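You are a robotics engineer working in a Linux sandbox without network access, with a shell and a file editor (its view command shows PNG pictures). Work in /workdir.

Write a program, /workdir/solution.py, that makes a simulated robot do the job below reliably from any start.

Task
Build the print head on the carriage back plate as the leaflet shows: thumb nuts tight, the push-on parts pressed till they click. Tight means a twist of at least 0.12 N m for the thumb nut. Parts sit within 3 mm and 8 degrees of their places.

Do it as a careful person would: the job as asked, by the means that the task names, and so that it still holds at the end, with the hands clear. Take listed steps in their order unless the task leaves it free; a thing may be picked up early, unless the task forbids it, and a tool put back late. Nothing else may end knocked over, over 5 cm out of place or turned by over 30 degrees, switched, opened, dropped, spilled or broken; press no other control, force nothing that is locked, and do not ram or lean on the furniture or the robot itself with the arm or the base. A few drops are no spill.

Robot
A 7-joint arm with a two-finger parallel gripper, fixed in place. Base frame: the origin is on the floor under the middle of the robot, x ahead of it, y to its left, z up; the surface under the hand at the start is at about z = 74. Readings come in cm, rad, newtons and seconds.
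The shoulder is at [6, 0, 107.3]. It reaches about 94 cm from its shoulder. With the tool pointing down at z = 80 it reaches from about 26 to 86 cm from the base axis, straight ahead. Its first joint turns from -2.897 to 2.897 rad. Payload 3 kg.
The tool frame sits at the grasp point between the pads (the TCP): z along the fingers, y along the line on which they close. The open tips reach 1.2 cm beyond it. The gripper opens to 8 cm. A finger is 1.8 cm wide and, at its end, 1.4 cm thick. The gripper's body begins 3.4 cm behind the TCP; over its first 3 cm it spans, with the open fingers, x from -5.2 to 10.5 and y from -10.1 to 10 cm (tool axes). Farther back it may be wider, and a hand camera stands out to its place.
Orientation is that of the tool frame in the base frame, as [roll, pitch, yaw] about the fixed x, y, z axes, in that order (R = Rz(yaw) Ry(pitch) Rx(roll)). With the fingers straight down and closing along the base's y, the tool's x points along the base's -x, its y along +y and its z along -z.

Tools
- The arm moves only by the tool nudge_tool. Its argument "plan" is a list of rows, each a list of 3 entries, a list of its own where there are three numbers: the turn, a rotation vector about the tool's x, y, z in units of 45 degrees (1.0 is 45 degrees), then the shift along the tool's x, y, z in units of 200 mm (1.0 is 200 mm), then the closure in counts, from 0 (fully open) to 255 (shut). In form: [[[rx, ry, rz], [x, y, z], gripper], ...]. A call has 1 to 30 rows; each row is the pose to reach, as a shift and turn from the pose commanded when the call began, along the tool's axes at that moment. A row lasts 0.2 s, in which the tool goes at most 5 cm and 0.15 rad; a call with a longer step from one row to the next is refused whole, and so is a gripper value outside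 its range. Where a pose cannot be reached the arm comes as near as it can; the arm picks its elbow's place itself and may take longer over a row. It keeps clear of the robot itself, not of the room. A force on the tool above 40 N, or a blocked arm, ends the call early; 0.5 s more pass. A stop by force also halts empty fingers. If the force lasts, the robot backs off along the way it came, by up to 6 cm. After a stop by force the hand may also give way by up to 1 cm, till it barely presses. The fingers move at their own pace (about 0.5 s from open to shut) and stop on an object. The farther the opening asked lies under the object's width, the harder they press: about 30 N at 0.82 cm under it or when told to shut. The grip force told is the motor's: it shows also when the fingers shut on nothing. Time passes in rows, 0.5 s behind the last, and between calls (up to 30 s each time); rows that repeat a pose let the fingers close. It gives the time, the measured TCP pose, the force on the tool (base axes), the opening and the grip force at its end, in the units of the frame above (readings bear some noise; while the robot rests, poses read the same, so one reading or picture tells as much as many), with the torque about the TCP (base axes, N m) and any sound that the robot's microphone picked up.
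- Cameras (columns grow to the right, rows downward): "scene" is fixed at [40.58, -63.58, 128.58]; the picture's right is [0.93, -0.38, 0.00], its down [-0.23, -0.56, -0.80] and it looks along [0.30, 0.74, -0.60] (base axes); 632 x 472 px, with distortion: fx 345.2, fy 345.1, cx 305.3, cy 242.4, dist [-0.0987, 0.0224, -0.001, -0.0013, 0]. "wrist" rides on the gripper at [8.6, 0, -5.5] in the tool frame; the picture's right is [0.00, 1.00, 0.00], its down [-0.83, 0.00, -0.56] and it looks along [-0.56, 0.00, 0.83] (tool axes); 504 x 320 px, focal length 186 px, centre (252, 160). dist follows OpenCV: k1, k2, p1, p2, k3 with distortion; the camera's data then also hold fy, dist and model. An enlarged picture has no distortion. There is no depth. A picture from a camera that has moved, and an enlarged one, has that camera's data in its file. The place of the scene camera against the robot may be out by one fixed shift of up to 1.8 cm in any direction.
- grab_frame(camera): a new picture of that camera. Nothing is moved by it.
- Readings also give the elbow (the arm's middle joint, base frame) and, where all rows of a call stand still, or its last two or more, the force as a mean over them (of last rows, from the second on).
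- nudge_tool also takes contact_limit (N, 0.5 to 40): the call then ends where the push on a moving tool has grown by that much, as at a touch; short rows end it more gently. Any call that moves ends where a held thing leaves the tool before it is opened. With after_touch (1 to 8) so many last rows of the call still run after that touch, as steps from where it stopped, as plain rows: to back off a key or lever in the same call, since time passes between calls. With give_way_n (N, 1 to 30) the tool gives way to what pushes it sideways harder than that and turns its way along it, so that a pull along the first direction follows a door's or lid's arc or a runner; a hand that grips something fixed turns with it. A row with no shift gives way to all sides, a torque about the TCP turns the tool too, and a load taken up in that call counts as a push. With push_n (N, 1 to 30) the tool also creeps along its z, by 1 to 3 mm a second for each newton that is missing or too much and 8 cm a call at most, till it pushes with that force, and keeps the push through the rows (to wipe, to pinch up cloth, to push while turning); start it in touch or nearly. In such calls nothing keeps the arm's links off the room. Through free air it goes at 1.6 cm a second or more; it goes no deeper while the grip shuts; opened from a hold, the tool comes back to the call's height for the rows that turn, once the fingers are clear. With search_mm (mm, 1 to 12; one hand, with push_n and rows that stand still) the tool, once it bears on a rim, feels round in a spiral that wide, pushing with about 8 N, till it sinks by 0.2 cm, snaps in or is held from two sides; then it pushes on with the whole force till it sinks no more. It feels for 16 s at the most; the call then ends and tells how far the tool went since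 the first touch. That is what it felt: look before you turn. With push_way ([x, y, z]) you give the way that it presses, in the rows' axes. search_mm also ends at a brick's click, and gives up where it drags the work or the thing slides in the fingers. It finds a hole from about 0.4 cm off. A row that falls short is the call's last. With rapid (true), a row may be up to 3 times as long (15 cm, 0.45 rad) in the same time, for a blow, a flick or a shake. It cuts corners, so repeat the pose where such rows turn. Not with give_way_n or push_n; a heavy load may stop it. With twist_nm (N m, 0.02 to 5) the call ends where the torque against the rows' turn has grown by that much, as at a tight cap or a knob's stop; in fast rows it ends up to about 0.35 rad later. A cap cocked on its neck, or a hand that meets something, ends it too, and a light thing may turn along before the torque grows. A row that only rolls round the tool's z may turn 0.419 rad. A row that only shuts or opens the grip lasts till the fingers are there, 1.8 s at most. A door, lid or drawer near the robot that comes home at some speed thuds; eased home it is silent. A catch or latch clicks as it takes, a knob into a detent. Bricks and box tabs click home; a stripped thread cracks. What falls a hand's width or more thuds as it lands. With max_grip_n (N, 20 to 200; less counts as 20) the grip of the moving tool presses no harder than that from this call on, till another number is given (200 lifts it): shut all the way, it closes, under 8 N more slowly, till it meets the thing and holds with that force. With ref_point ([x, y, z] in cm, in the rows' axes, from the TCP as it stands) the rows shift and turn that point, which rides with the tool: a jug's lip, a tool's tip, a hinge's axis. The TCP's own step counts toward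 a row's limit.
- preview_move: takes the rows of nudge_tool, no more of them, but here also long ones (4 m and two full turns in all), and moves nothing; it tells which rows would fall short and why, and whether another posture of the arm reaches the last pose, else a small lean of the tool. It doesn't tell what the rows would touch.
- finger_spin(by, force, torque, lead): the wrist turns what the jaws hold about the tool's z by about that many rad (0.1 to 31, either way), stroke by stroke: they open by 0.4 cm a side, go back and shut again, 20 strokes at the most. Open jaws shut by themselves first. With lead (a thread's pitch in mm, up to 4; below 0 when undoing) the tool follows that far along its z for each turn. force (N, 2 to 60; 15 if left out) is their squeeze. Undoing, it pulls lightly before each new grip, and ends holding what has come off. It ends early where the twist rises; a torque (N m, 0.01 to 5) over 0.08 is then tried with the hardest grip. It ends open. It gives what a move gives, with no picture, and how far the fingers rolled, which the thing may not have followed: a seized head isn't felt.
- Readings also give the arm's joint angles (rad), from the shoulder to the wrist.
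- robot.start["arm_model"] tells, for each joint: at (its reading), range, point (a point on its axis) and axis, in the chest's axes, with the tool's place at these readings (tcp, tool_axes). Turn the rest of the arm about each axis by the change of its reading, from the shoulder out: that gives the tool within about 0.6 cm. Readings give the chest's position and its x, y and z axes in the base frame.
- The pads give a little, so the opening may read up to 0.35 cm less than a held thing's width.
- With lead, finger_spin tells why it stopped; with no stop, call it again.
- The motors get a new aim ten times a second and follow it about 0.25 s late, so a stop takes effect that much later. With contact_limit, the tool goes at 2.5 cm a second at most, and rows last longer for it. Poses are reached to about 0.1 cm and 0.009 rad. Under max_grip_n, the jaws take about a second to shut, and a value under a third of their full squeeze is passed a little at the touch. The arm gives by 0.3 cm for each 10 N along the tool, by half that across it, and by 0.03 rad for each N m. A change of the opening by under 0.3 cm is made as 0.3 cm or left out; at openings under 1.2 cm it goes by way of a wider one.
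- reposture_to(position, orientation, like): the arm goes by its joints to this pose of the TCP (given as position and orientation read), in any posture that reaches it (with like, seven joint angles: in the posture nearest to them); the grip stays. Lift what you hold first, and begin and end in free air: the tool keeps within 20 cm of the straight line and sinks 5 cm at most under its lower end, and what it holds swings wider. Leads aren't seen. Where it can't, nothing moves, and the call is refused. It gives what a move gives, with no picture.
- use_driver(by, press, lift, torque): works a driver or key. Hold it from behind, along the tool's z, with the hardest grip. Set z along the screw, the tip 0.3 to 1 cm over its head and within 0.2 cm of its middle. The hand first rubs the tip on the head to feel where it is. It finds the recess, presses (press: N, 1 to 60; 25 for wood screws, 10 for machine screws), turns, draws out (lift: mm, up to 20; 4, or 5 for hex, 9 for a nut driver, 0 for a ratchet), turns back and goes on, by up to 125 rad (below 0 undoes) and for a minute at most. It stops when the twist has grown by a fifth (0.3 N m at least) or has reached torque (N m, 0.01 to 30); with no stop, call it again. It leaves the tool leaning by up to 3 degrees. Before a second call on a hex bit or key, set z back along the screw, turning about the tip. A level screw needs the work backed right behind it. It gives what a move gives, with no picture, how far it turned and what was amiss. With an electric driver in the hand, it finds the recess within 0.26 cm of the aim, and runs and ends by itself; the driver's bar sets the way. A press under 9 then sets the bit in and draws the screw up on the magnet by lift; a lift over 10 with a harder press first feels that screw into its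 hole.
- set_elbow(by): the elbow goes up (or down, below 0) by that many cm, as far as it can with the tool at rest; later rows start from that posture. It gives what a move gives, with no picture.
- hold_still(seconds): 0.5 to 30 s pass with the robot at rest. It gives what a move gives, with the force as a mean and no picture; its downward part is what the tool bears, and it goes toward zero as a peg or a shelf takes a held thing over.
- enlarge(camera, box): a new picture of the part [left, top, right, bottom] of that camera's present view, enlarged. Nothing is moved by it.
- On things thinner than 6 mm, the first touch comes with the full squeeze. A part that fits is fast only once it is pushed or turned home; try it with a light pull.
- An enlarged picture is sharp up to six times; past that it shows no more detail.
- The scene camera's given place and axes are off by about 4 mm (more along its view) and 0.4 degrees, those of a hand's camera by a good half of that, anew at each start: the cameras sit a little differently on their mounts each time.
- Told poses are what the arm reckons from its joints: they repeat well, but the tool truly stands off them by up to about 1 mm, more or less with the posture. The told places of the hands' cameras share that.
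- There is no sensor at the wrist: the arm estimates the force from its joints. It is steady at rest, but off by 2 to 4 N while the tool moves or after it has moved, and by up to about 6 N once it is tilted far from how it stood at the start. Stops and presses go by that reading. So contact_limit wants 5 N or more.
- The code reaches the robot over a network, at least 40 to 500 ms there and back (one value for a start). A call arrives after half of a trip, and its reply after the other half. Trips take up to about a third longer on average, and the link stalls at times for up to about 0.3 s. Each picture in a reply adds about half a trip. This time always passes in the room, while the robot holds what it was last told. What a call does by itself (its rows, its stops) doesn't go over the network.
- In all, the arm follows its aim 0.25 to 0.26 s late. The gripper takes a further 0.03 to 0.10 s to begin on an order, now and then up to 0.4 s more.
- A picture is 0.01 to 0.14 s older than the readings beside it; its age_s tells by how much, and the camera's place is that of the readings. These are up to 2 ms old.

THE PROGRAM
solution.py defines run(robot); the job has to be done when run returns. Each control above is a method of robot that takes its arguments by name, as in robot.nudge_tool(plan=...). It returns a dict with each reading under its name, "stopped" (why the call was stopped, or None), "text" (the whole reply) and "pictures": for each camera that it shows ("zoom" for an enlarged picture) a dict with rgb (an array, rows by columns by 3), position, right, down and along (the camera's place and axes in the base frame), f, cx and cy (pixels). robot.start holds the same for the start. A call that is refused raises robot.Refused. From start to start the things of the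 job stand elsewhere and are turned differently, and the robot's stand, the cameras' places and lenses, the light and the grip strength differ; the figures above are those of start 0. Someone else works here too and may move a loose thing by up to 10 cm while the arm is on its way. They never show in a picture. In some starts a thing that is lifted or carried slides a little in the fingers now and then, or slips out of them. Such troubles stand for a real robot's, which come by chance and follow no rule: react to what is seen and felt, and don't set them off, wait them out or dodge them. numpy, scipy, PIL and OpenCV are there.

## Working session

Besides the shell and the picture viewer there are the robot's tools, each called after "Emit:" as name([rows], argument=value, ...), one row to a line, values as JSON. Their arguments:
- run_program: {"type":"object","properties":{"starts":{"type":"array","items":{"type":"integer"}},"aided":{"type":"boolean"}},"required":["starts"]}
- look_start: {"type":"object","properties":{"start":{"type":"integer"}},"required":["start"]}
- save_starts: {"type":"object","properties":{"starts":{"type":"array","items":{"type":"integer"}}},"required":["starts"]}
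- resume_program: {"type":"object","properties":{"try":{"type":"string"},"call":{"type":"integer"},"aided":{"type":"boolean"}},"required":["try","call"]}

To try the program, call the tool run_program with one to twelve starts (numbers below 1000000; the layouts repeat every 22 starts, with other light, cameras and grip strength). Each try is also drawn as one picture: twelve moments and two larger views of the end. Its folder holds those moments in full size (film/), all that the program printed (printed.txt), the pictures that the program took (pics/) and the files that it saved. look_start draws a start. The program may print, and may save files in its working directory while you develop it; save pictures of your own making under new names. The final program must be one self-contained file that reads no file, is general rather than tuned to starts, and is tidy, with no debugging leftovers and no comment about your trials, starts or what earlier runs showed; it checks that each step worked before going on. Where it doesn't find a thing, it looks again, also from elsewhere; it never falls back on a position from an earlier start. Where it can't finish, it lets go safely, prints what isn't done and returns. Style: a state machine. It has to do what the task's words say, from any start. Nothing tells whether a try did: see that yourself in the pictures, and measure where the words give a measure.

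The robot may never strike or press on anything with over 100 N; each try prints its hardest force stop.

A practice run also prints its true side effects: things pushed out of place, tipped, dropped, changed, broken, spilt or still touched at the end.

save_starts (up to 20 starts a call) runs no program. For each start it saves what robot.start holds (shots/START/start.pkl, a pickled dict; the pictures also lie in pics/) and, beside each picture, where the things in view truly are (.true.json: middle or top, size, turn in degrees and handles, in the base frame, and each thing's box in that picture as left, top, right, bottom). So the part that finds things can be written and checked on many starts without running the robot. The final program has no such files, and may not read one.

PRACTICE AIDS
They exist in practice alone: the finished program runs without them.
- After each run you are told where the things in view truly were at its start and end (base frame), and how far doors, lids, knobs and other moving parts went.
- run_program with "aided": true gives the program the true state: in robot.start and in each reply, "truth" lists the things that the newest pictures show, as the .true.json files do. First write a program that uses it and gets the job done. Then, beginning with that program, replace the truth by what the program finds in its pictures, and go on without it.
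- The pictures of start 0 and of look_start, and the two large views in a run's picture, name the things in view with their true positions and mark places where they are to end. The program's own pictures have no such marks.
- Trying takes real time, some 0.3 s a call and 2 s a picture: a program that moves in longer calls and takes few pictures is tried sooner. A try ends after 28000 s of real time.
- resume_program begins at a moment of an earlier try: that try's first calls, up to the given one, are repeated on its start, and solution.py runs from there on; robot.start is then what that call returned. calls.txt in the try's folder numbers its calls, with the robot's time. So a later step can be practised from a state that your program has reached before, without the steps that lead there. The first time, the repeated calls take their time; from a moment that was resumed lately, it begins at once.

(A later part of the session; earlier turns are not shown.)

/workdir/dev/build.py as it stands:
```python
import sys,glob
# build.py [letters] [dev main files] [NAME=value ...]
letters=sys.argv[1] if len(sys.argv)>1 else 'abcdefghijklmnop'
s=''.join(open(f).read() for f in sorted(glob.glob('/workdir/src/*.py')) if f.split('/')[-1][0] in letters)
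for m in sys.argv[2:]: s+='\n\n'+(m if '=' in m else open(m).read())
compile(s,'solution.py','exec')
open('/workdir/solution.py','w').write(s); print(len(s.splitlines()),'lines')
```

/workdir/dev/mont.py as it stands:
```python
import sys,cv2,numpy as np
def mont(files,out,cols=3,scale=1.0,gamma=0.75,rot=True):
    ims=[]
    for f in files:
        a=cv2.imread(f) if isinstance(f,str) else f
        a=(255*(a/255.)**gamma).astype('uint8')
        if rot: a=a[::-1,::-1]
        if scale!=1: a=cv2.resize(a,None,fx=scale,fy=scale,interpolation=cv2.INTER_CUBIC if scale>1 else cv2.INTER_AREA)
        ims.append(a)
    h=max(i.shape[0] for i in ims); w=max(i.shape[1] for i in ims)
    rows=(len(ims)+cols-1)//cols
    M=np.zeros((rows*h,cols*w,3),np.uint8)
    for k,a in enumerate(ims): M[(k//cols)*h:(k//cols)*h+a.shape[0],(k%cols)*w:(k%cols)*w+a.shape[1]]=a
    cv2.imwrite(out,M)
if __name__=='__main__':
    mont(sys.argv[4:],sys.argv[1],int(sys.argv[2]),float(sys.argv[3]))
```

Emit:
run_program(starts=[20,21,237,239,242,243,244,245,246,247])

```text
start 20: the program ran to its end; ended at 1169 s after 590 calls; force stops 0; side effects: none; picture: runs/050_start20/film.png
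truly, at the start (base frame, cm): carriage wheel middle [50.9, 62.2, 74.5], turned -137.0 degrees; carriage wheel middle [19.7, 63.9, 74.5], turned -31.0 degrees; carriage wheel middle [46.5, 65.8, 74.5], turned 174.0 degrees; carriage wheel middle [28.8, 40.6, 74.5], turned -31.0 degrees; carriage front plate middle [44.4, 27.9, 75.4], turned -152.0 degrees; hot end middle [55.6, 57.5, 75.1], turned 124.0 degrees; hot end fan middle [38.7, 40.6, 74.5], turned -13.0 degrees; thumb nut middle [33.8, 71.0, 74.6], turned 7.0 degrees; thumb nut middle [22.0, 51.1, 74.6], turned -93.0 degrees; thumb nut middle [30.2, 83.8, 74.6], turned 3.0 degrees; hot end clamp middle [45.3, 59.6, 74.5], turned -57.0 degrees; fan shroud middle [23.5, 37.3, 76.3], turned -172.0 degrees; fan guard middle [29.4, 64.7, 74.4], turned 41.0 degrees; yellow air duct middle [58.4, 40.4, 75.1], turned -173.0 degrees; green air duct middle [63.3, 52.5, 75.1], turned 4.0 degrees; carriage back plate middle [38.5, 54.8, 76.7], turned -45.0 degrees
truly, at the end (base frame, cm): carriage front plate middle [38.2, 54.6, 78.4], turned -45.0 degrees; hot end middle [38.6, 55.1, 79.2], turned -45.0 degrees; hot end fan middle [38.6, 55.0, 81.5], turned 45.0 degrees; thumb nut middle [40.4, 48.8, 78.8], turned 170.0 degrees; thumb nut middle [43.9, 53.7, 78.8], turned -24.0 degrees; thumb nut middle [32.5, 56.7, 78.8], turned -107.0 degrees; thumb nut middle [37.4, 60.3, 78.8], turned -177.0 degrees; hot end clamp middle [40.5, 56.9, 79.4], turned -45.0 degrees; fan shroud middle [38.5, 54.9, 80.4], turned 135.0 degrees; fan guard middle [38.5, 54.9, 82.4], turned 45.0 degrees; yellow air duct middle [34.3, 53.8, 79.2], turned -45.0 degrees; green air duct middle [37.4, 50.7, 79.2], turned -45.0 degrees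; carriage back plate middle [38.5, 54.9, 76.7], turned -45.0 degrees; print head leaflet middle [60.4, 76.6, 87.3], turned -45.0 degrees; fan cover middle [66.5, 27.6, 76.9], turned -135.0 degrees
The print head is built.

start 21: the program ran to its end; ended at 1110 s after 587 calls; force stops 0; side effects: none; picture: runs/050_start21/film.png
truly, at the start (base frame, cm): wheel spacer middle [47.9, 12.1, 74.5], turned -85.0 degrees; carriage wheel middle [73.3, 12.6, 74.5], turned 156.0 degrees; wheel spacer middle [55.7, 32.0, 74.5], turned -19.0 degrees; carriage wheel middle [73.5, 31.4, 74.5], turned 137.0 degrees; wheel spacer middle [50.4, 6.9, 74.5], turned -143.0 degrees; carriage wheel middle [52.7, 26.6, 74.5], turned -69.0 degrees; wheel spacer middle [71.3, -13.0, 74.5], turned 48.0 degrees; carriage wheel middle [76.4, 26.4, 74.5], turned 178.0 degrees; carriage front plate middle [57.2, -3.5, 75.4], turned -89.0 degrees; hot end middle [70.0, 4.8, 75.1], turned -73.0 degrees; hot end fan middle [46.0, 23.3, 74.5], turned 34.0 degrees; thumb nut middle [52.4, 14.4, 74.6], turned 85.0 degrees; thumb nut middle [78.3, 16.7, 74.6], turned 48.0 degrees; thumb nut middle [61.3, 26.1, 74.7], turned 4.0 degrees; thumb nut middle [70.9, 23.7, 74.6], turned 9.0 degrees; hot end clamp middle [78.4, 1.9, 74.5], turned 64.0 degrees
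truly, at the end (base frame, cm): carriage front plate middle [60.6, 16.6, 78.4], turned -90.0 degrees; hot end middle [61.3, 16.7, 79.2], turned -90.0 degrees; hot end fan middle [61.1, 16.6, 81.5], turned 90.0 degrees; thumb nut middle [58.0, 22.2, 78.8], turned 160.0 degrees; thumb nut middle [64.1, 12.0, 78.8], turned 94.0 degrees; thumb nut middle [58.1, 11.0, 78.8], turned -71.0 degrees; thumb nut middle [64.0, 21.2, 78.8], turned -7.0 degrees; hot end clamp middle [63.9, 16.6, 79.4], turned -90.0 degrees; fan shroud middle [61.1, 16.6, 80.4], turned -90.0 degrees; fan guard middle [61.1, 16.6, 82.4], turned -90.0 degrees; yellow air duct middle [57.3, 18.8, 79.2], turned -90.0 degrees; green air duct middle [57.3, 14.5, 79.2], turned -90.0 degrees; carriage back plate middle [61.0, 16.6, 76.7], turned -90.0 degrees; print head leaflet middle [91.9, 16.5, 87.3], turned -90.0 degrees; fan cover middle [61.5, -22.5, 76.9], turned -180.0 degrees
The print head is built.

start 237: the program ran to its end; ended at 920 s after 554 calls; force stops 0; side effects: none; picture: runs/050_start237/film.png
truly, at the start (base frame, cm): wheel spacer middle [32.7, 58.2, 74.5], turned -77.0 degrees; carriage wheel middle [34.0, 63.1, 74.5], turned 56.0 degrees; wheel spacer middle [61.0, 38.3, 74.5], turned -87.0 degrees; carriage wheel middle [34.4, 45.0, 74.5], turned -46.0 degrees; wheel spacer middle [44.9, 69.8, 74.5], turned 174.0 degrees; carriage wheel middle [39.7, 77.3, 74.5], turned -148.0 degrees; wheel spacer middle [36.6, 22.5, 74.5], turned -111.0 degrees; carriage wheel middle [39.4, 35.3, 74.5], turned -13.0 degrees; carriage front plate middle [52.9, 34.7, 75.4], turned -45.0 degrees; hot end middle [53.7, 59.4, 75.1], turned 8.0 degrees;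 hot end fan middle [24.4, 47.0, 74.5], turned 123.0 degrees; thumb nut middle [29.2, 52.8, 74.6], turned 159.0 degrees; thumb nut middle [53.7, 45.7, 74.6], turned -50.0 degrees; thumb nut middle [34.1, 79.5, 74.6], turned -165.0 degrees; thumb nut middle [20.2, 57.9, 74.6], turned -146.0 degrees; hot end clamp middle [38.9, 68.6, 74.5], turned 146.0 degrees
truly, at the end (base frame, cm): carriage front plate middle [41.8, 51.0, 78.4], turned -45.0 degrees; hot end middle [42.2, 51.4, 79.2], turned -45.0 degrees; hot end fan middle [42.2, 51.4, 81.5], turned 135.0 degrees; thumb nut middle [41.0, 56.7, 78.8], turned 128.0 degrees; thumb nut middle [36.1, 53.1, 78.8], turned -64.0 degrees; thumb nut middle [44.0, 45.2, 78.8], turned 179.0 degrees; thumb nut middle [47.5, 50.2, 78.8], turned -176.0 degrees; hot end clamp middle [44.1, 53.3, 79.4], turned -45.0 degrees; fan shroud middle [42.1, 51.3, 80.4], turned 135.0 degrees; fan guard middle [42.1, 51.3, 82.4], turned -135.0 degrees; yellow air duct middle [37.9, 50.2, 79.2], turned -45.0 degrees; green air duct middle [41.0, 47.1, 79.2], turned -45.0 degrees; carriage back plate middle [42.1, 51.3, 76.7], turned -45.0 degrees; print head leaflet middle [63.1, 74.2, 87.3], turned -45.0 degrees; fan cover middle [70.0, 24.0, 76.9], turned -135.0 degrees
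The print head is built.

start 239: the program ran to its end; ended at 930 s after 573 calls; force stops 0; side effects: none; picture: runs/050_start239/film.png
truly, at the start (base frame, cm): wheel spacer middle [42.0, 23.1, 74.5], turned 147.0 degrees; carriage wheel middle [51.5, 18.6, 74.5], turned 128.0 degrees; wheel spacer middle [69.5, -6.8, 74.5], turned 27.0 degrees; carriage wheel middle [36.8, 23.8, 74.5], turned 132.0 degrees; wheel spacer middle [47.1, 12.5, 74.5], turned 173.0 degrees; carriage wheel middle [42.1, 27.5, 74.5], turned -147.0 degrees; wheel spacer middle [60.5, -10.7, 74.5], turned 73.0 degrees; carriage wheel middle [55.2, 27.5, 74.5], turned 125.0 degrees; carriage front plate middle [59.3, -1.2, 75.4], turned -91.0 degrees; hot end middle [70.3, 2.5, 75.1], turned -90.0 degrees; hot end fan middle [75.4, 19.5, 74.5], turned 103.0 degrees; thumb nut middle [42.0, 16.5, 74.6], turned 135.0 degrees; thumb nut middle [50.6, 28.1, 74.6], turned 69.0 degrees; thumb nut middle [71.0, 25.6, 74.6], turned -165.0 degrees; thumb nut middle [55.0, 34.3, 74.6], turned -44.0 degrees; hot end clamp middle [75.5, -9.1, 74.5], turned -35.0 degrees
truly, at the end (base frame, cm): carriage front plate middle [60.6, 16.6, 78.4], turned -90.0 degrees; hot end middle [61.2, 16.6, 79.2], turned -90.0 degrees; hot end fan middle [61.1, 16.6, 81.5], turned 180.0 degrees; thumb nut middle [58.1, 22.2, 78.8], turned 135.0 degrees; thumb nut middle [64.1, 21.1, 78.8], turned 39.0 degrees; thumb nut middle [58.0, 11.0, 78.8], turned 180.0 degrees; thumb nut middle [64.0, 11.9, 78.8], turned -59.0 degrees; hot end clamp middle [63.9, 16.6, 79.4], turned 90.0 degrees; fan shroud middle [61.1, 16.6, 80.4], turned 90.0 degrees; fan guard middle [61.1, 16.6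, 82.4], turned -90.0 degrees; yellow air duct middle [57.3, 18.8, 79.2], turned -91.0 degrees; green air duct middle [57.3, 14.4, 79.2], turned -90.0 degrees; carriage back plate middle [61.1, 16.6, 76.7], turned -90.0 degrees; print head leaflet middle [91.9, 16.5, 87.3], turned -90.0 degrees; fan cover middle [61.5, -22.5, 76.9], turned -180.0 degrees
The print head is built.

start 242: the program ran to its end; ended at 898 s after 551 calls; force stops 0; side effects: none; picture: runs/050_start242/film.png
truly, at the start (base frame, cm): carriage wheel middle [71.0, 15.3, 74.5], turned 64.0 degrees; wheel spacer middle [50.1, 25.6, 74.5], turned -38.0 degrees; carriage wheel middle [70.8, 36.2, 74.5], turned -80.0 degrees; carriage wheel middle [63.9, 29.4, 74.5], turned -84.0 degrees; wheel spacer middle [51.2, 7.8, 74.5], turned -139.0 degrees; carriage wheel middle [68.6, 19.8, 74.5], turned -171.0 degrees; carriage front plate middle [61.5, -7.8, 75.4], turned -106.0 degrees; hot end middle [76.7, 2.1, 75.1], turned -21.0 degrees; hot end fan middle [69.0, 4.1, 74.5], turned 12.0 degrees; thumb nut middle [61.0, 35.8, 74.6], turned -86.0 degrees; thumb nut middle [46.1, 27.1, 74.6], turned 101.0 degrees; thumb nut middle [75.8, 12.3, 74.6], turned -102.0 degrees; thumb nut middle [74.2, 42.4, 74.6], turned 163.0 degrees; hot end clamp middle [75.4, 26.8, 74.5], turned 32.0 degrees; fan shroud middle [76.5, 17.4, 76.3], turned -87.0 degrees; fan guard middle [40.6, 18.2, 74.4], turned -84.0 degrees
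truly, at the end (base frame, cm): carriage front plate middle [60.6, 16.5, 78.4], turned -90.0 degrees; hot end middle [61.2, 16.5, 79.2], turned 180.0 degrees; hot end fan middle [61.1, 16.5, 81.5], turned 0.0 degrees; thumb nut middle [64.1, 21.1, 78.8], turned -101.0 degrees; thumb nut middle [64.1, 11.9, 78.8], turned 86.0 degrees; thumb nut middle [58.1, 22.1, 78.8], turned -72.0 degrees; thumb nut middle [58.1, 10.9, 78.8], turned 135.0 degrees; hot end clamp middle [63.9, 16.5, 79.4], turned 90.0 degrees; fan shroud middle [61.1, 16.5, 80.4], turned -90.0 degrees; fan guard middle [61.1, 16.5, 82.4], turned -90.0 degrees; yellow air duct middle [57.3, 18.7, 79.2], turned -90.0 degrees; green air duct middle [57.3, 14.3, 79.2], turned -90.0 degrees; carriage back plate middle [61.1, 16.5, 76.7], turned -90.0 degrees; print head leaflet middle [91.9, 16.5, 87.3], turned -90.0 degrees; fan cover middle [61.5, -22.5, 76.9], turned -180.0 degrees
The print head is built.

start 243: the program ran to its end; ended at 935 s after 582 calls; force stops 0; side effects: none; picture: runs/050_start243/film.png
truly, at the start (base frame, cm): carriage wheel middle [37.3, 5.7, 74.5], turned 111.0 degrees; carriage wheel middle [39.3, -0.9, 74.5], turned 16.0 degrees; wheel spacer middle [67.4, -16.1, 74.5], turned 67.0 degrees; carriage wheel middle [77.7, 3.6, 74.5], turned -68.0 degrees; carriage wheel middle [68.5, 26.9, 74.5], turned 4.0 degrees; carriage front plate middle [55.4, -10.7, 75.4], turned -92.0 degrees; hot end middle [68.4, -7.3, 75.1], turned -100.0 degrees; hot end fan middle [48.0, 7.4, 74.5], turned -120.0 degrees; thumb nut middle [69.6, 19.5, 74.6], turned 4.0 degrees; thumb nut middle [60.4, 16.1, 74.7], turned 3.0 degrees; thumb nut middle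 [51.4, 16.6, 74.6], turned 85.0 degrees; thumb nut middle [51.9, 25.0, 74.6], turned -110.0 degrees; hot end clamp middle [77.1, 9.3, 74.5], turned -32.0 degrees; fan shroud middle [69.4, 13.0, 76.3], turned -107.0 degrees; fan guard middle [76.4, 16.7, 74.4], turned 17.0 degrees; yellow air duct middle [69.7, -22.7, 75.1], turned 158.0 degrees
truly, at the end (base frame, cm): carriage wheel middle [58.0, 0.9, 76.5], turned -36.0 degrees; carriage front plate middle [60.5, 6.5, 78.4], turned -90.0 degrees; hot end middle [61.1, 6.4, 79.2], turned -90.0 degrees; hot end fan middle [61.0, 6.4, 81.5], turned 0.0 degrees; thumb nut middle [64.0, 1.9, 78.8], turned -40.0 degrees; thumb nut middle [58.0, 12.1, 78.8], turned 138.0 degrees; thumb nut middle [64.0, 11.1, 78.8], turned 54.0 degrees; thumb nut middle [58.0, 0.9, 78.8], turned -158.0 degrees; hot end clamp middle [63.8, 6.5, 79.4], turned -90.0 degrees; fan shroud middle [61.0, 6.5, 80.4], turned 90.0 degrees; fan guard middle [61.0, 6.5, 82.4], turned -90.0 degrees; yellow air duct middle [57.2, 8.6, 79.2], turned -90.0 degrees; green air duct middle [57.2, 4.3, 79.2], turned -90.0 degrees; carriage back plate middle [61.0, 6.5, 76.7], turned -90.0 degrees; print head leaflet middle [91.9, 6.5, 87.3], turned -90.0 degrees; fan cover middle [61.5, -32.5, 76.9], turned -180.0 degrees
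The print head is built.

start 244: the program ran to its end; ended at 982 s after 595 calls; force stops 0; side effects: none; picture: runs/050_start244/film.png
truly, at the start (base frame, cm): wheel spacer middle [48.3, 34.1, 74.5], turned -114.0 degrees; carriage wheel middle [65.5, 36.1, 74.5], turned 178.0 degrees; wheel spacer middle [45.3, 26.0, 74.5], turned -34.0 degrees; carriage wheel middle [77.6, 29.6, 74.5], turned -101.0 degrees; wheel spacer middle [76.7, 6.9, 74.5], turned -82.0 degrees; carriage wheel middle [73.0, 27.5, 74.5], turned 136.0 degrees; wheel spacer middle [59.7, 32.7, 74.5], turned 94.0 degrees; carriage wheel middle [42.8, 33.2, 74.5], turned -20.0 degrees; carriage front plate middle [61.3, -1.4, 75.4], turned 107.0 degrees; hot end middle [39.6, 8.9, 75.1], turned 127.0 degrees; hot end fan middle [72.5, 21.5, 74.5], turned -90.0 degrees; thumb nut middle [76.1, 50.8, 74.6], turned 126.0 degrees; thumb nut middle [59.1, 41.2, 74.6], turned 123.0 degrees; thumb nut middle [70.0, 11.7, 74.6], turned -131.0 degrees; thumb nut middle [72.4, 38.5, 74.6], turned 162.0 degrees; hot end clamp middle [69.6, 17.5, 74.5], turned -180.0 degrees
truly, at the end (base frame, cm): carriage front plate middle [60.5, 21.5, 78.4], turned -90.0 degrees; hot end middle [61.1, 21.5, 79.2], turned -91.0 degrees; hot end fan middle [61.0, 21.5, 81.5], turned 90.0 degrees; thumb nut middle [58.0, 15.9, 78.8], turned -54.0 degrees; thumb nut middle [64.0, 16.9, 78.8], turned 93.0 degrees; thumb nut middle [58.0, 27.1, 78.8], turned -147.0 degrees; thumb nut middle [64.0, 26.1, 78.8], turned 161.0 degrees; hot end clamp middle [63.8, 21.5, 79.4], turned -90.0 degrees; fan shroud middle [61.0, 21.5, 80.4], turned -90.0 degrees; fan guard middle [61.0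, 21.5, 82.4], turned 180.0 degrees; yellow air duct middle [57.2, 23.7, 79.2], turned -90.0 degrees; green air duct middle [57.2, 19.3, 79.2], turned -91.0 degrees; carriage back plate middle [61.0, 21.5, 76.7], turned -90.0 degrees; print head leaflet middle [91.9, 21.5, 87.3], turned -90.0 degrees; fan cover middle [61.5, -17.5, 76.9], turned -180.0 degrees
The print head is built.

start 245: the program ran to its end; ended at 980 s after 544 calls; force stops 0; side effects: none; picture: runs/050_start245/film.png
truly, at the start (base frame, cm): wheel spacer middle [35.9, 69.5, 74.5], turned -126.0 degrees; carriage wheel middle [25.0, 39.3, 74.5], turned -51.0 degrees; wheel spacer middle [49.7, 60.9, 74.5], turned -124.0 degrees; carriage wheel middle [27.3, 56.0, 74.5], turned 80.0 degrees; wheel spacer middle [57.9, 49.3, 74.5], turned 141.0 degrees; carriage wheel middle [21.2, 43.5, 74.5], turned -123.0 degrees; wheel spacer middle [38.3, 42.4, 74.5], turned 120.0 degrees; carriage wheel middle [30.8, 59.3, 74.5], turned 135.0 degrees; carriage front plate middle [50.2, 27.5, 75.4], turned -60.0 degrees; hot end middle [36.4, 30.5, 75.1], turned -27.0 degrees; hot end fan middle [34.9, 39.4, 74.5], turned -46.0 degrees; thumb nut middle [51.2, 41.5, 74.6], turned -21.0 degrees; thumb nut middle [30.3, 45.8, 74.6], turned 47.0 degrees; thumb nut middle [22.1, 51.6, 74.6], turned -119.0 degrees; thumb nut middle [48.8, 66.0, 74.6], turned -26.0 degrees; hot end clamp middle [39.8, 72.4, 74.5], turned -92.0 degrees
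truly, at the end (base frame, cm): carriage front plate middle [41.8, 51.0, 78.4], turned -45.0 degrees; hot end middle [42.2, 51.5, 79.2], turned -47.0 degrees; hot end fan middle [42.2, 51.4, 81.5], turned 45.0 degrees; thumb nut middle [47.5, 50.2, 78.8], turned -38.0 degrees; thumb nut middle [36.0, 53.1, 78.8], turned 92.0 degrees; thumb nut middle [41.0, 56.7, 78.8], turned -133.0 degrees; thumb nut middle [44.0, 45.2, 78.8], turned -40.0 degrees; hot end clamp middle [44.1, 53.3, 79.4], turned 135.0 degrees; fan shroud middle [42.1, 51.4, 80.4], turned 135.0 degrees; fan guard middle [42.1, 51.4, 82.4], turned -135.0 degrees; yellow air duct middle [37.9, 50.2, 79.2], turned -45.0 degrees; green air duct middle [41.0, 47.1, 79.2], turned -46.0 degrees; carriage back plate middle [42.1, 51.3, 76.7], turned -45.0 degrees; print head leaflet middle [63.9, 73.1, 87.3], turned -45.0 degrees
The print head is built.

start 246: the program ran to its end; ended at 966 s after 553 calls; force stops 0; side effects: none; picture: runs/050_start246/film.png
truly, at the start (base frame, cm): wheel spacer middle [65.3, -2.4, 74.5], turned -86.0 degrees; carriage wheel middle [41.3, 25.6, 74.5], turned 25.0 degrees; wheel spacer middle [44.7, 20.6, 74.5], turned -70.0 degrees; carriage wheel middle [69.0, 21.8, 74.5], turned -124.0 degrees; wheel spacer middle [61.5, -18.1, 74.5], turned -160.0 degrees; carriage wheel middle [51.4, 17.3, 74.5], turned -11.0 degrees; wheel spacer middle [48.8, 22.2, 74.5], turned -132.0 degrees; carriage wheel middle [81.8, 35.3, 74.5], turned 24.0 degrees; carriage front plate middle [37.4, -3.4, 75.4], turned -73.0 degrees; hot end middle [70.5, -4.2, 75.1], turned 159.0 degrees; hot end fan middle [57.2, 24.4, 74.5], turned 113.0 degrees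; thumb nut middle [38.6, 19.3, 74.6], turned -30.0 degrees; thumb nut middle [63.4, 25.8, 74.6], turned 135.0 degrees; thumb nut middle [74.1, 5.1, 74.6], turned 112.0 degrees; thumb nut middle [54.4, 29.8, 74.6], turned 80.0 degrees; hot end clamp middle [77.8, -1.5, 74.5], turned 57.0 degrees
truly, at the end (base frame, cm): carriage wheel middle [58.1, 5.9, 76.5], turned -16.0 degrees; carriage front plate middle [60.6, 11.5, 78.4], turned -90.0 degrees; hot end middle [61.3, 11.4, 79.2], turned -90.0 degrees; hot end fan middle [61.1, 11.5, 81.5], turned -90.0 degrees; thumb nut middle [64.1, 16.1, 78.8], turned -45.0 degrees; thumb nut middle [58.1, 17.1, 78.8], turned 75.0 degrees; thumb nut middle [64.1, 6.9, 78.8], turned 128.0 degrees; thumb nut middle [58.1, 5.9, 78.8], turned 65.0 degrees; hot end clamp middle [63.9, 11.5, 79.4], turned 90.0 degrees; fan shroud middle [61.1, 11.5, 80.4], turned -90.0 degrees; fan guard middle [61.1, 11.5, 82.4], turned -90.0 degrees; yellow air duct middle [57.3, 13.6, 79.2], turned -91.0 degrees; green air duct middle [57.3, 9.3, 79.2], turned -90.0 degrees; carriage back plate middle [61.1, 11.5, 76.7], turned -90.0 degrees; print head leaflet middle [92.1, 9.9, 87.3], turned -90.0 degrees; fan cover middle [61.5, -27.5, 76.9], turned -180.0 degrees
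The print head is built.

start 247: the program ran to its end; ended at 852 s after 544 calls; force stops 1, the hardest at 40 N; side effects: none; picture: runs/050_start247/film.png
truly, at the start (base frame, cm): carriage wheel middle [71.2, -1.9, 74.5], turned -57.0 degrees; wheel spacer middle [45.8, 12.7, 74.5], turned 140.0 degrees; carriage wheel middle [49.4, 24.9, 74.5], turned -27.0 degrees; carriage wheel middle [49.9, 8.1, 74.5], turned 70.0 degrees; wheel spacer middle [49.5, 20.1, 74.5], turned -19.0 degrees; carriage wheel middle [64.4, 24.4, 74.5], turned 176.0 degrees; carriage front plate middle [52.7, -13.0, 75.4], turned -92.0 degrees; hot end middle [75.4, 21.2, 75.1], turned 135.0 degrees; hot end fan middle [75.0, 12.8, 74.5], turned -167.0 degrees; thumb nut middle [42.8, -0.4, 74.6], turned -1.0 degrees; thumb nut middle [71.5, 3.2, 74.6], turned -67.0 degrees; thumb nut middle [44.0, 18.1, 74.6], turned -53.0 degrees; thumb nut middle [59.7, 24.2, 74.6], turned 161.0 degrees; hot end clamp middle [61.9, -14.7, 74.5], turned 71.0 degrees; fan shroud middle [45.1, -25.6, 76.3], turned -4.0 degrees; fan guard middle [34.6, 15.8, 74.4], turned 64.0 degrees
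truly, at the end (base frame, cm): carriage front plate middle [60.6, 6.4, 78.4], turned -90.0 degrees; hot end middle [61.2, 6.3, 79.2], turned -89.0 degrees; hot end fan middle [61.1, 6.4, 81.5], turned 0.0 degrees; thumb nut middle [64.1, 11.1, 78.8], turned 15.0 degrees; thumb nut middle [58.1, 0.9, 78.8], turned -158.0 degrees; thumb nut middle [58.1, 12.1, 78.8], turned -68.0 degrees; thumb nut middle [64.1, 1.9, 78.8], turned 130.0 degrees; hot end clamp middle [63.9, 6.4, 79.4], turned 90.0 degrees; fan shroud middle [61.1, 6.4, 80.4], turned -90.0 degrees; fan guard middle [61.1, 6.4, 82.4], turned 90.0 degrees; yellow air duct middle [57.3, 8.6, 79.2], turned -90.0 degrees; green air duct middle [57.3, 4.2, 79.2], turned -90.0 degrees; carriage back plate middle [61.1, 6.5, 76.7], turned -90.0 degrees; print head leaflet middle [92.3, 5.8, 87.3], turned -90.0 degrees; fan cover middle [61.5, -32.5, 76.9], turned -180.0 degrees
The print head is built.
```

```bash
cd /workdir && ls runs/050_start242 | head; ls runs/050_start242/pics | wc -l; sed -n 1,5p runs/050_start242/calls.txt | cut -c1-200; grep -n -i -E "left the|thud|heard" runs/050_start2*/calls.txt runs/050_start20/calls.txt | cut -c1-200 | head -20
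```

```text
calls.txt
film
film.png
pics
printed.txt
solution.py
190
1 0.8 s nudge_tool
2 0.9 s enlarge
3 1.0 s enlarge
4 1.4 s grab_frame
5 1.6 s enlarge
```

View /workdir/runs/050_start242/film.png

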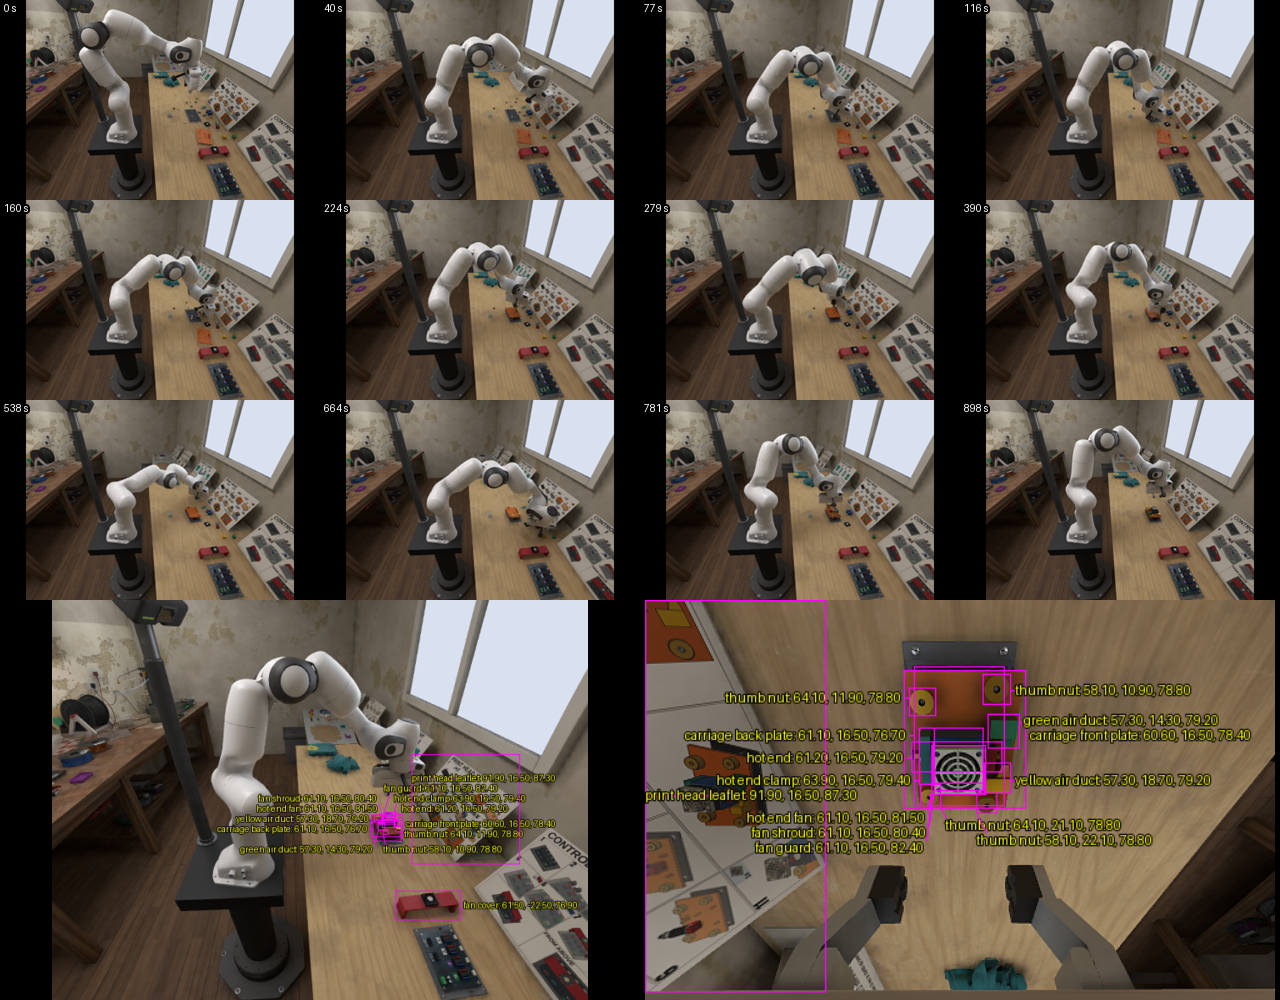

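```bash
cd /workdir && ls runs/050_start242/pics | grep png | tr '\n' ' '; awk '$2>590 && $2<720' runs/050_start242/calls.txt | tr '\n' ';'
```

```text
000_scene.png 000_wrist.png 002_zoom.png 003_zoom.png 004_wrist.png 005_zoom.png 006_zoom.png 008_zoom.png 011_zoom.png 013_zoom.png 016_zoom.png 018_zoom.png 020_zoom.png 023_zoom.png 026_zoom.png 028_zoom.png 030_zoom.png 033_zoom.png 035_zoom.png 038_zoom.png 041_zoom.png 049_zoom.png 055_zoom.png 059_zoom.png 066_zoom.png 072_zoom.png 076_zoom.png 083_zoom.png 089_zoom.png 093_zoom.png 100_zoom.png 106_zoom.png 109_zoom.png 116_zoom.png 123_zoom.png 126_zoom.png 133_zoom.png 139_zoom.png 142_zoom.png 149_zoom.png 155_zoom.png 158_zoom.png 165_zoom.png 171_zoom.png 173_zoom.png 176_zoom.png 183_zoom.png 189_zoom.png 192_zoom.png 198_zoom.png 244_zoom.png 247_zoom.png 253_zoom.png 303_zoom.png 306_zoom.png 313_zoom.png 355_zoom.png 358_zoom.png 366_zoom.png 371_zoom.png 377_zoom.png 425_zoom.png 428_zoom.png 436_zoom.png 442_zoom.png 445_zoom.png 451_zoom.png 453_zoom.png 456_zoom.png 463_zoom.png 468_zoom.png 471_zoom.png 478_zoom.png 483_zoom.png 491_zoom.png 496_zoom.png 502_zoom.png 509_zoom.png 512_zoom.png 520_zoom.png 527_zoom.png 530_zoom.png 537_zoom.png 543_zoom.png 550_zoom.png 557_zoom.png 560_zoom.png 566_zoom.png 573_zoom.png 577_zoom.png 584_zoom.png 589_zoom.png 592_zoom.png 598_zoom.png 605_zoom.png 345 591.1 s nudge_tool;346 593.9 s nudge_tool;347 597.4 s nudge_tool;348 598.9 s nudge_tool;349 601.7 s nudge_tool;350 604.9 s nudge_tool;351 607.0 s nudge_tool;352 609.8 s nudge_tool;353 613.2 s nudge_tool;354 615.4 s nudge_tool;355 618.2 s nudge_tool;356 621.6 s nudge_tool;357 623.7 s nudge_tool;358 626.5 s nudge_tool;359 630.2 s nudge_tool;360 632.0 s nudge_tool;361 634.7 s nudge_tool;362 638.0 s nudge_tool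;363 640.2 s nudge_tool;364 642.0 s nudge_tool;365 644.2 s nudge_tool;366 645.9 s nudge_tool;367 647.3 s nudge_tool;368 649.3 s nudge_tool;369 650.8 s nudge_tool;370 651.9 s nudge_tool;371 653.3 s nudge_tool;372 655.0 s nudge_tool;373 656.4 s nudge_tool;374 657.5 s nudge_tool;375 658.3 s nudge_tool;376 658.4 s enlarge;377 660.4 s nudge_tool;378 661.2 s nudge_tool;379 661.2 s enlarge;380 662.2 s nudge_tool;381 664.0 s nudge_tool;382 665.0 s nudge_tool;383 666.1 s nudge_tool;384 667.7 s nudge_tool;385 668.5 s nudge_tool;386 668.6 s enlarge;387 671.5 s nudge_tool;388 672.3 s nudge_tool;389 673.1 s nudge_tool;390 673.9 s nudge_tool;391 677.1 s nudge_tool;392 677.2 s enlarge;393 679.6 s nudge_tool;394 680.5 s nudge_tool;395 680.6 s enlarge;396 681.6 s nudge_tool;397 683.4 s nudge_tool;398 684.4 s nudge_tool;399 685.6 s nudge_tool;400 687.5 s nudge_tool;401 687.5 s enlarge;402 689.7 s nudge_tool;403 689.8 s enlarge;404 692.7 s nudge_tool;405 693.5 s nudge_tool;406 693.6 s enlarge;407 694.9 s nudge_tool;408 696.7 s nudge_tool;409 697.7 s nudge_tool;410 698.7 s nudge_tool;411 701.6 s nudge_tool;412 701.7 s enlarge;413 702.7 s nudge_tool;414 706.3 s nudge_tool;415 707.3 s nudge_tool;416 708.1 s nudge_tool;417 708.2 s enlarge;418 710.8 s nudge_tool;419 711.7 s nudge_tool;420 711.8 s enlarge;421 713.2 s nudge_tool;422 715.0 s nudge_tool;423 716.0 s nudge_tool;424 717.0 s nudge_tool;
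```

```bash
cd /workdir && P=runs/050_start242/pics; python3 dev/mont.py /tmp/m242.png 3 1.0 $P/428_zoom.png $P/436_zoom.png $P/442_zoom.png $P/445_zoom.png $P/451_zoom.png $P/453_zoom.png $P/456_zoom.png $P/463_zoom.png $P/468_zoom.png
```

```text
(no output)
```

View /tmp/m242.png

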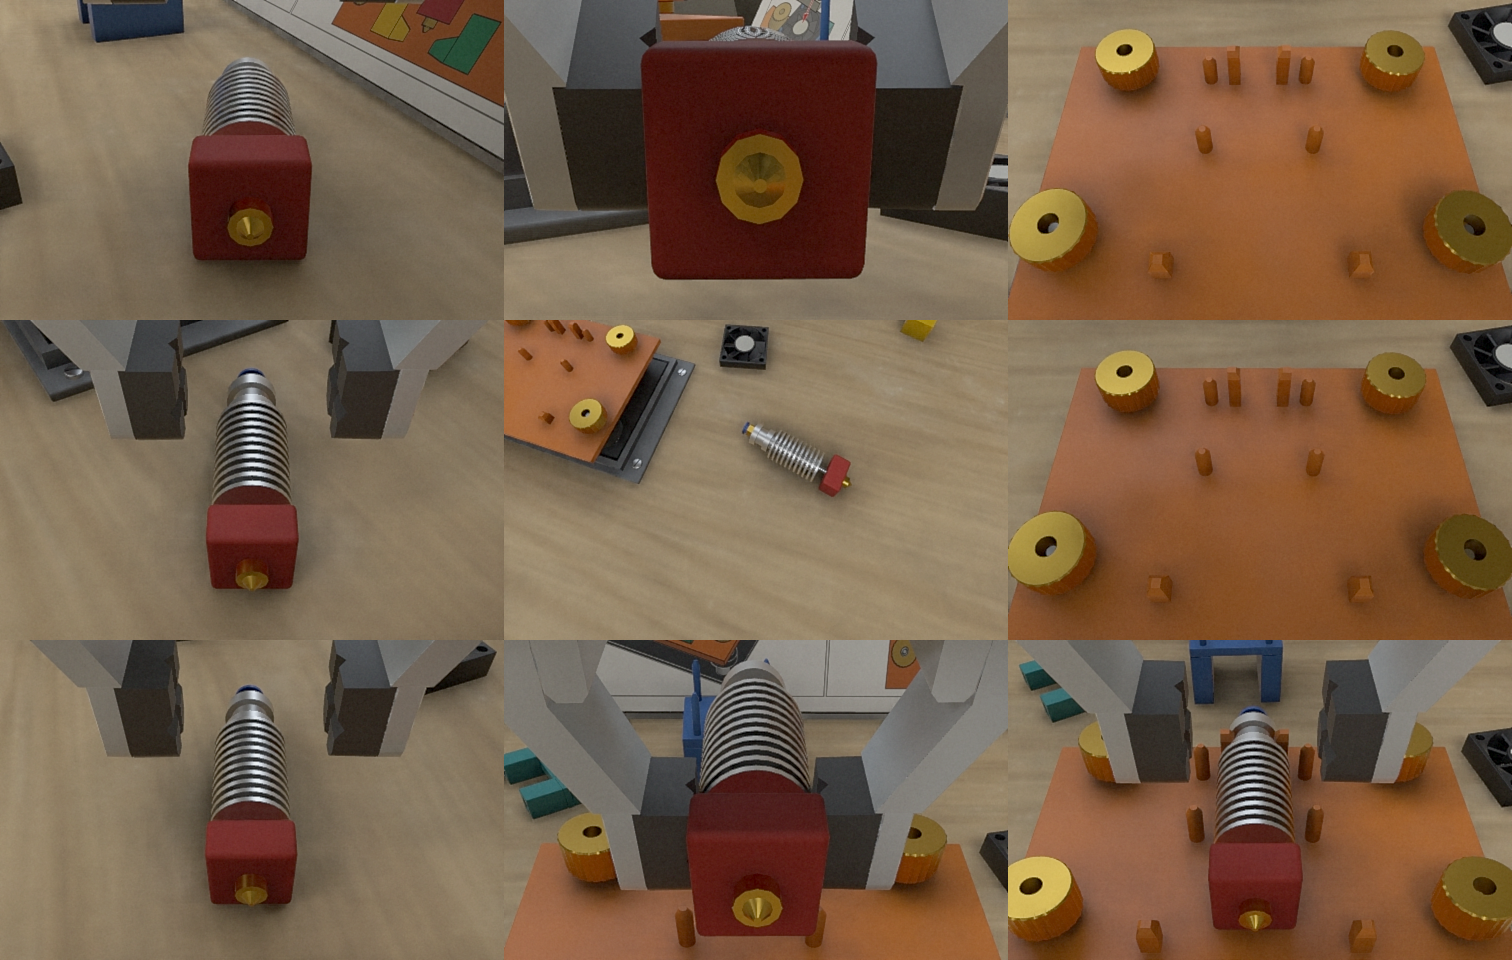

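```bash
cd /workdir && python3 dev/build.py abcdefgh dev/m_note.py "STOP_AT='hot end'" && for r in 035_start142 037_start210 042_start221; do echo == $r; grep -nE "hot end|back off|LOST" runs/$r/log.txt | cut -c1-190 | tail -12; done
```

```text
2575 lines
== 035_start142
12:57 scan [31.46 76.53 74.03] [('hot end', [30.0, 78.7, 75.1], 0.79)] [('shroud', [34.0, 66.0], 0.69), ('clamp', [15.0, 72.0], 0.58)] #8
36:115 LOST spacer [13.13 64.03 75.88] rel [4.66 3.52 1.85] from [22.14 67.27 75.42]  row 18: touch
212:740 approach hot end [29.96 78.71 75.08] shift [-.00 -.00 1.00] -2.08 -0.28 0.87 1.00
216:757 LOST hot end [28.31 54.59 79.40] rel [19.83 -5.93 5.37] from [28.17 78.42 75.78]  row 22: the held thing left the tool
217:759 scan [28.29 54.52 80.50] [('hot end', [26.9, 56.2, 75.1], 0.8)] [] #85
220:763 approach hot end [26.88 56.16 75.08] seat [-.00 -.00 1.00] -4.35 0.00 0 0.60
227:788 CHECK hot end 0.83 [824.00] [.04 -.02 -.06 -.001 -.006 .000] #90
== 037_start210
9:32 scan [76.46 34.53 74.00] [('hot end', [74.1, 33.4, 75.1], 0.86), ('spacer', [78.7, 19.3, 74.5], 0.79)] [('yellow duct', [72.0, 17.0], 0.79)] #6
220:718 approach hot end [74.06 33.45 75.08] seat [-.00 -.00 1.00] -4.46 0.00 0 1.40
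224:732 LOST hot end [67.19 18.55 81.30] rel [-7.02 6.72 7.30] from [73.59 35.37 75.58]  row 7: the held thing left the tool
225:736 scan [67.26 18.51 82.40] [('hot end', [72.8, 21.4, 75.1], 0.64)] [('spacer', [74.0, 23.0], 0.62), ('spacer', [73.0, 21.0], 0.63)] #93
226:739 scan [62.47 17.06 82.40] [('hot end', [72.8, 21.5, 75.1], 0.75)] [] #94
229:741 approach hot end [72.76 21.46 75.08] seat [-.00 -.00 1.00] 1.03 0.00 0 1.40
236:763 CHECK hot end 0.85 [828.00] [.06 -.01 .03 .007 -.011 -.000] #99
== 042_start221
6:28 scan [58.51 -16.51 74.06] [('front plate', [55.5, -10.7, 75.4], 0.88), ('green duct', [51.3, -25.0, 75.1], 0.78), ('spacer', [67.4, -16.1, 74.5], 0.87)] [('hot end', [68.0, -7.0], 0.69)
7:33 scan [58.54 6.49 74.06] [('thumb nut', [60.5, 16.1, 74.7], 0.96), ('wheel', [68.6, 26.9, 74.5], 0.85)] [('hot end', [68.0, -7.0], 0.58), ('shroud', [70.0, 13.0], 0.87), ('thumb nut', [7
13:55 scan [68.40 -7.28 75.08] [('hot end', [68.2, -7.2, 75.1], 0.71)] [('spacer', [82.0, -14.0], 0.74)] #10
30:87 LOST spacer [64.18 7.55 81.01] rel [-1.07 3.63 6.95] from [61.06 26.17 75.42]  row 6: the held thing left the tool
235:755 approach hot end [68.23 -7.25 75.08] shift [.00 .00 1.00] -0.18 0.00 0 1.40
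239:767 LOST hot end [62.18 -11.30 79.39] rel [17.79 1.66 5.33] from [68.72 -7.36 75.58]  row 3: the held thing left the tool
240:768 scan [62.25 -11.34 80.49] [('hot end', [61.2, -16.6, 75.1], 0.71)] [] #95
243:772 approach hot end [61.15 -16.63 75.08] seat [.00 .00 1.00] 0.00 0.00 0 1.40
250:792 CHECK hot end 0.89 [726.00] [.00 .04 -.01 .002 -.001 -.001] #100
```

Emit:
run_program(starts=[242], aided=true)

```text
start 242: the program ran to its end; ended at 725 s after 426 calls; force stops 0; side effects: none; picture: runs/051_start242/film.png
truly, at the start (base frame, cm): carriage wheel middle [71.0, 15.3, 74.5], turned 64.0 degrees; wheel spacer middle [50.1, 25.6, 74.5], turned -38.0 degrees; carriage wheel middle [70.8, 36.2, 74.5], turned -80.0 degrees; carriage wheel middle [63.9, 29.4, 74.5], turned -84.0 degrees; wheel spacer middle [51.2, 7.8, 74.5], turned -139.0 degrees; carriage wheel middle [68.6, 19.8, 74.5], turned -171.0 degrees; carriage front plate middle [61.5, -7.8, 75.4], turned -106.0 degrees; hot end middle [76.7, 2.1, 75.1], turned -21.0 degrees; hot end fan middle [69.0, 4.1, 74.5], turned 12.0 degrees; thumb nut middle [61.0, 35.8, 74.6], turned -86.0 degrees; thumb nut middle [46.1, 27.1, 74.6], turned 101.0 degrees; thumb nut middle [75.8, 12.3, 74.6], turned -102.0 degrees; thumb nut middle [74.2, 42.4, 74.6], turned 163.0 degrees; hot end clamp middle [75.4, 26.8, 74.5], turned 32.0 degrees; fan shroud middle [76.5, 17.4, 76.3], turned -87.0 degrees; fan guard middle [40.6, 18.2, 74.4], turned -84.0 degrees
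truly, at the end (base frame, cm): carriage front plate middle [60.6, 16.5, 78.4], turned -90.0 degrees; hot end middle [61.2, 16.4, 79.2], turned -90.0 degrees; hot end fan middle [69.0, 4.1, 74.5], turned 12.0 degrees; thumb nut middle [64.0, 21.1, 78.8], turned -101.0 degrees; thumb nut middle [64.0, 11.9, 78.8], turned 86.0 degrees; thumb nut middle [58.1, 22.1, 78.8], turned -72.0 degrees; thumb nut middle [58.0, 10.9, 78.8], turned 135.0 degrees; hot end clamp middle [75.4, 26.8, 74.5], turned 32.0 degrees; fan shroud middle [76.5, 17.4, 76.3], turned -87.0 degrees; fan guard middle [40.6, 18.2, 74.4], turned -84.0 degrees; yellow air duct middle [76.0, -10.5, 75.1], turned -17.0 degrees; green air duct middle [82.8, -11.2, 75.1], turned 1.0 degrees; carriage back plate middle [61.0, 16.5, 76.7], turned -90.0 degrees; print head leaflet middle [91.9, 16.5, 87.3], turned -90.0 degrees; fan cover middle [61.5, -22.5, 76.9], turned -180.0 degrees
done 14 real 1437 cpu 24
```

```bash
cd /workdir && sed -n '/approach hot end/,$p' runs/051_start242/log.txt | cut -c1-200; awk '$2>664 && $2<690' runs/050_start242/calls.txt | tr '\n' ';'; cat runs/050_start242/pics/445_zoom.json | head -c 900; echo; cat runs/050_start242/pics/456_zoom.json | head -c 900
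```

```text
688 approach hot end [76.77 2.17 75.08] shift [.00 -.00 1.00] 1.21 0.49 0 0.20
690 close look 0.80 [-.02 -.05 .02 .003 -.002 -.001] #82
694 reached -0.00 60.10 [.00 -.08 -.02 .001 .001 -.001]  
695 gripped 2.16 42.10 [-.01 -.09 -.04 .001 .001 -.001]
698 held 0.64 [-.04 .00 -.02 -.000 .003 -.005] [.02 .01 .00] #83
701 set down [58.57 -1.54 75.90] True True 1.79 -0.09 [-.30 .60 -1.00] [.01 -.00 1.00]
-- call 409 real 1408
707 base front plate 0.88 [642.00] [.12 -.09 .00 .000 .000 -.009] #84
707 approach hot end [59.73 .25 75.08] seat [.00 .00 1.00] 1.02 0.00 0 1.40
710 close look 0.83 [-.03 -.04 .00 .002 -.001 -.002] #85
713 reached -0.02 45.26 [.03 .00 -.00 -.001 -.001 .002]  
714 gripped 2.13 42.20 [.02 .01 -.02 -.001 -.001 .002]
718 held 0.84 [.02 .00 -.02 .000 .002 -.005] [.03 .01 .00] #86
719 over [.00 -.06 .07 .001 -.000 .002]
723 lower -0.02 of 1.30 [.10 .01 -.02 .000 -.000 .002] [.70 -.70 -.20]  row 16: touch
725 base front plate 0.88 [456.00] [.05 .04 .02 .000 -.000 .001] #87
725 CHECK hot end 0.86 [726.00] [.05 -.03 .01 -.005 -.003 .001] #88
-- call 426 real 1437
382 665.0 s nudge_tool;383 666.1 s nudge_tool;384 667.7 s nudge_tool;385 668.5 s nudge_tool;386 668.6 s enlarge;387 671.5 s nudge_tool;388 672.3 s nudge_tool;389 673.1 s nudge_tool;390 673.9 s nudge_tool;391 677.1 s nudge_tool;392 677.2 s enlarge;393 679.6 s nudge_tool;394 680.5 s nudge_tool;395 680.6 s enlarge;396 681.6 s nudge_tool;397 683.4 s nudge_tool;398 684.4 s nudge_tool;399 685.6 s nudge_tool;400 687.5 s nudge_tool;401 687.5 s enlarge;402 689.7 s nudge_tool;403 689.8 s enlarge;{"position": [54.25, -8.79, 85.05], "right": [-0.8513, 0.5246, -0.0035], "down": [0.4328, 0.7061, 0.5605], "along": [0.2965, 0.4756, -0.8281], "f": 484.6, "cx": 254.5, "cy": 64.8, "age_s": 0.091}
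{"position": [58.58, -12.75, 85.08], "right": [-0.9765, 0.2154, 0.0002], "down": [0.1786, 0.8088, 0.5603], "along": [0.1206, 0.5471, -0.8284], "f": 486.5, "cx": 258.0, "cy": 66.9, "age_s": 0.071}
```

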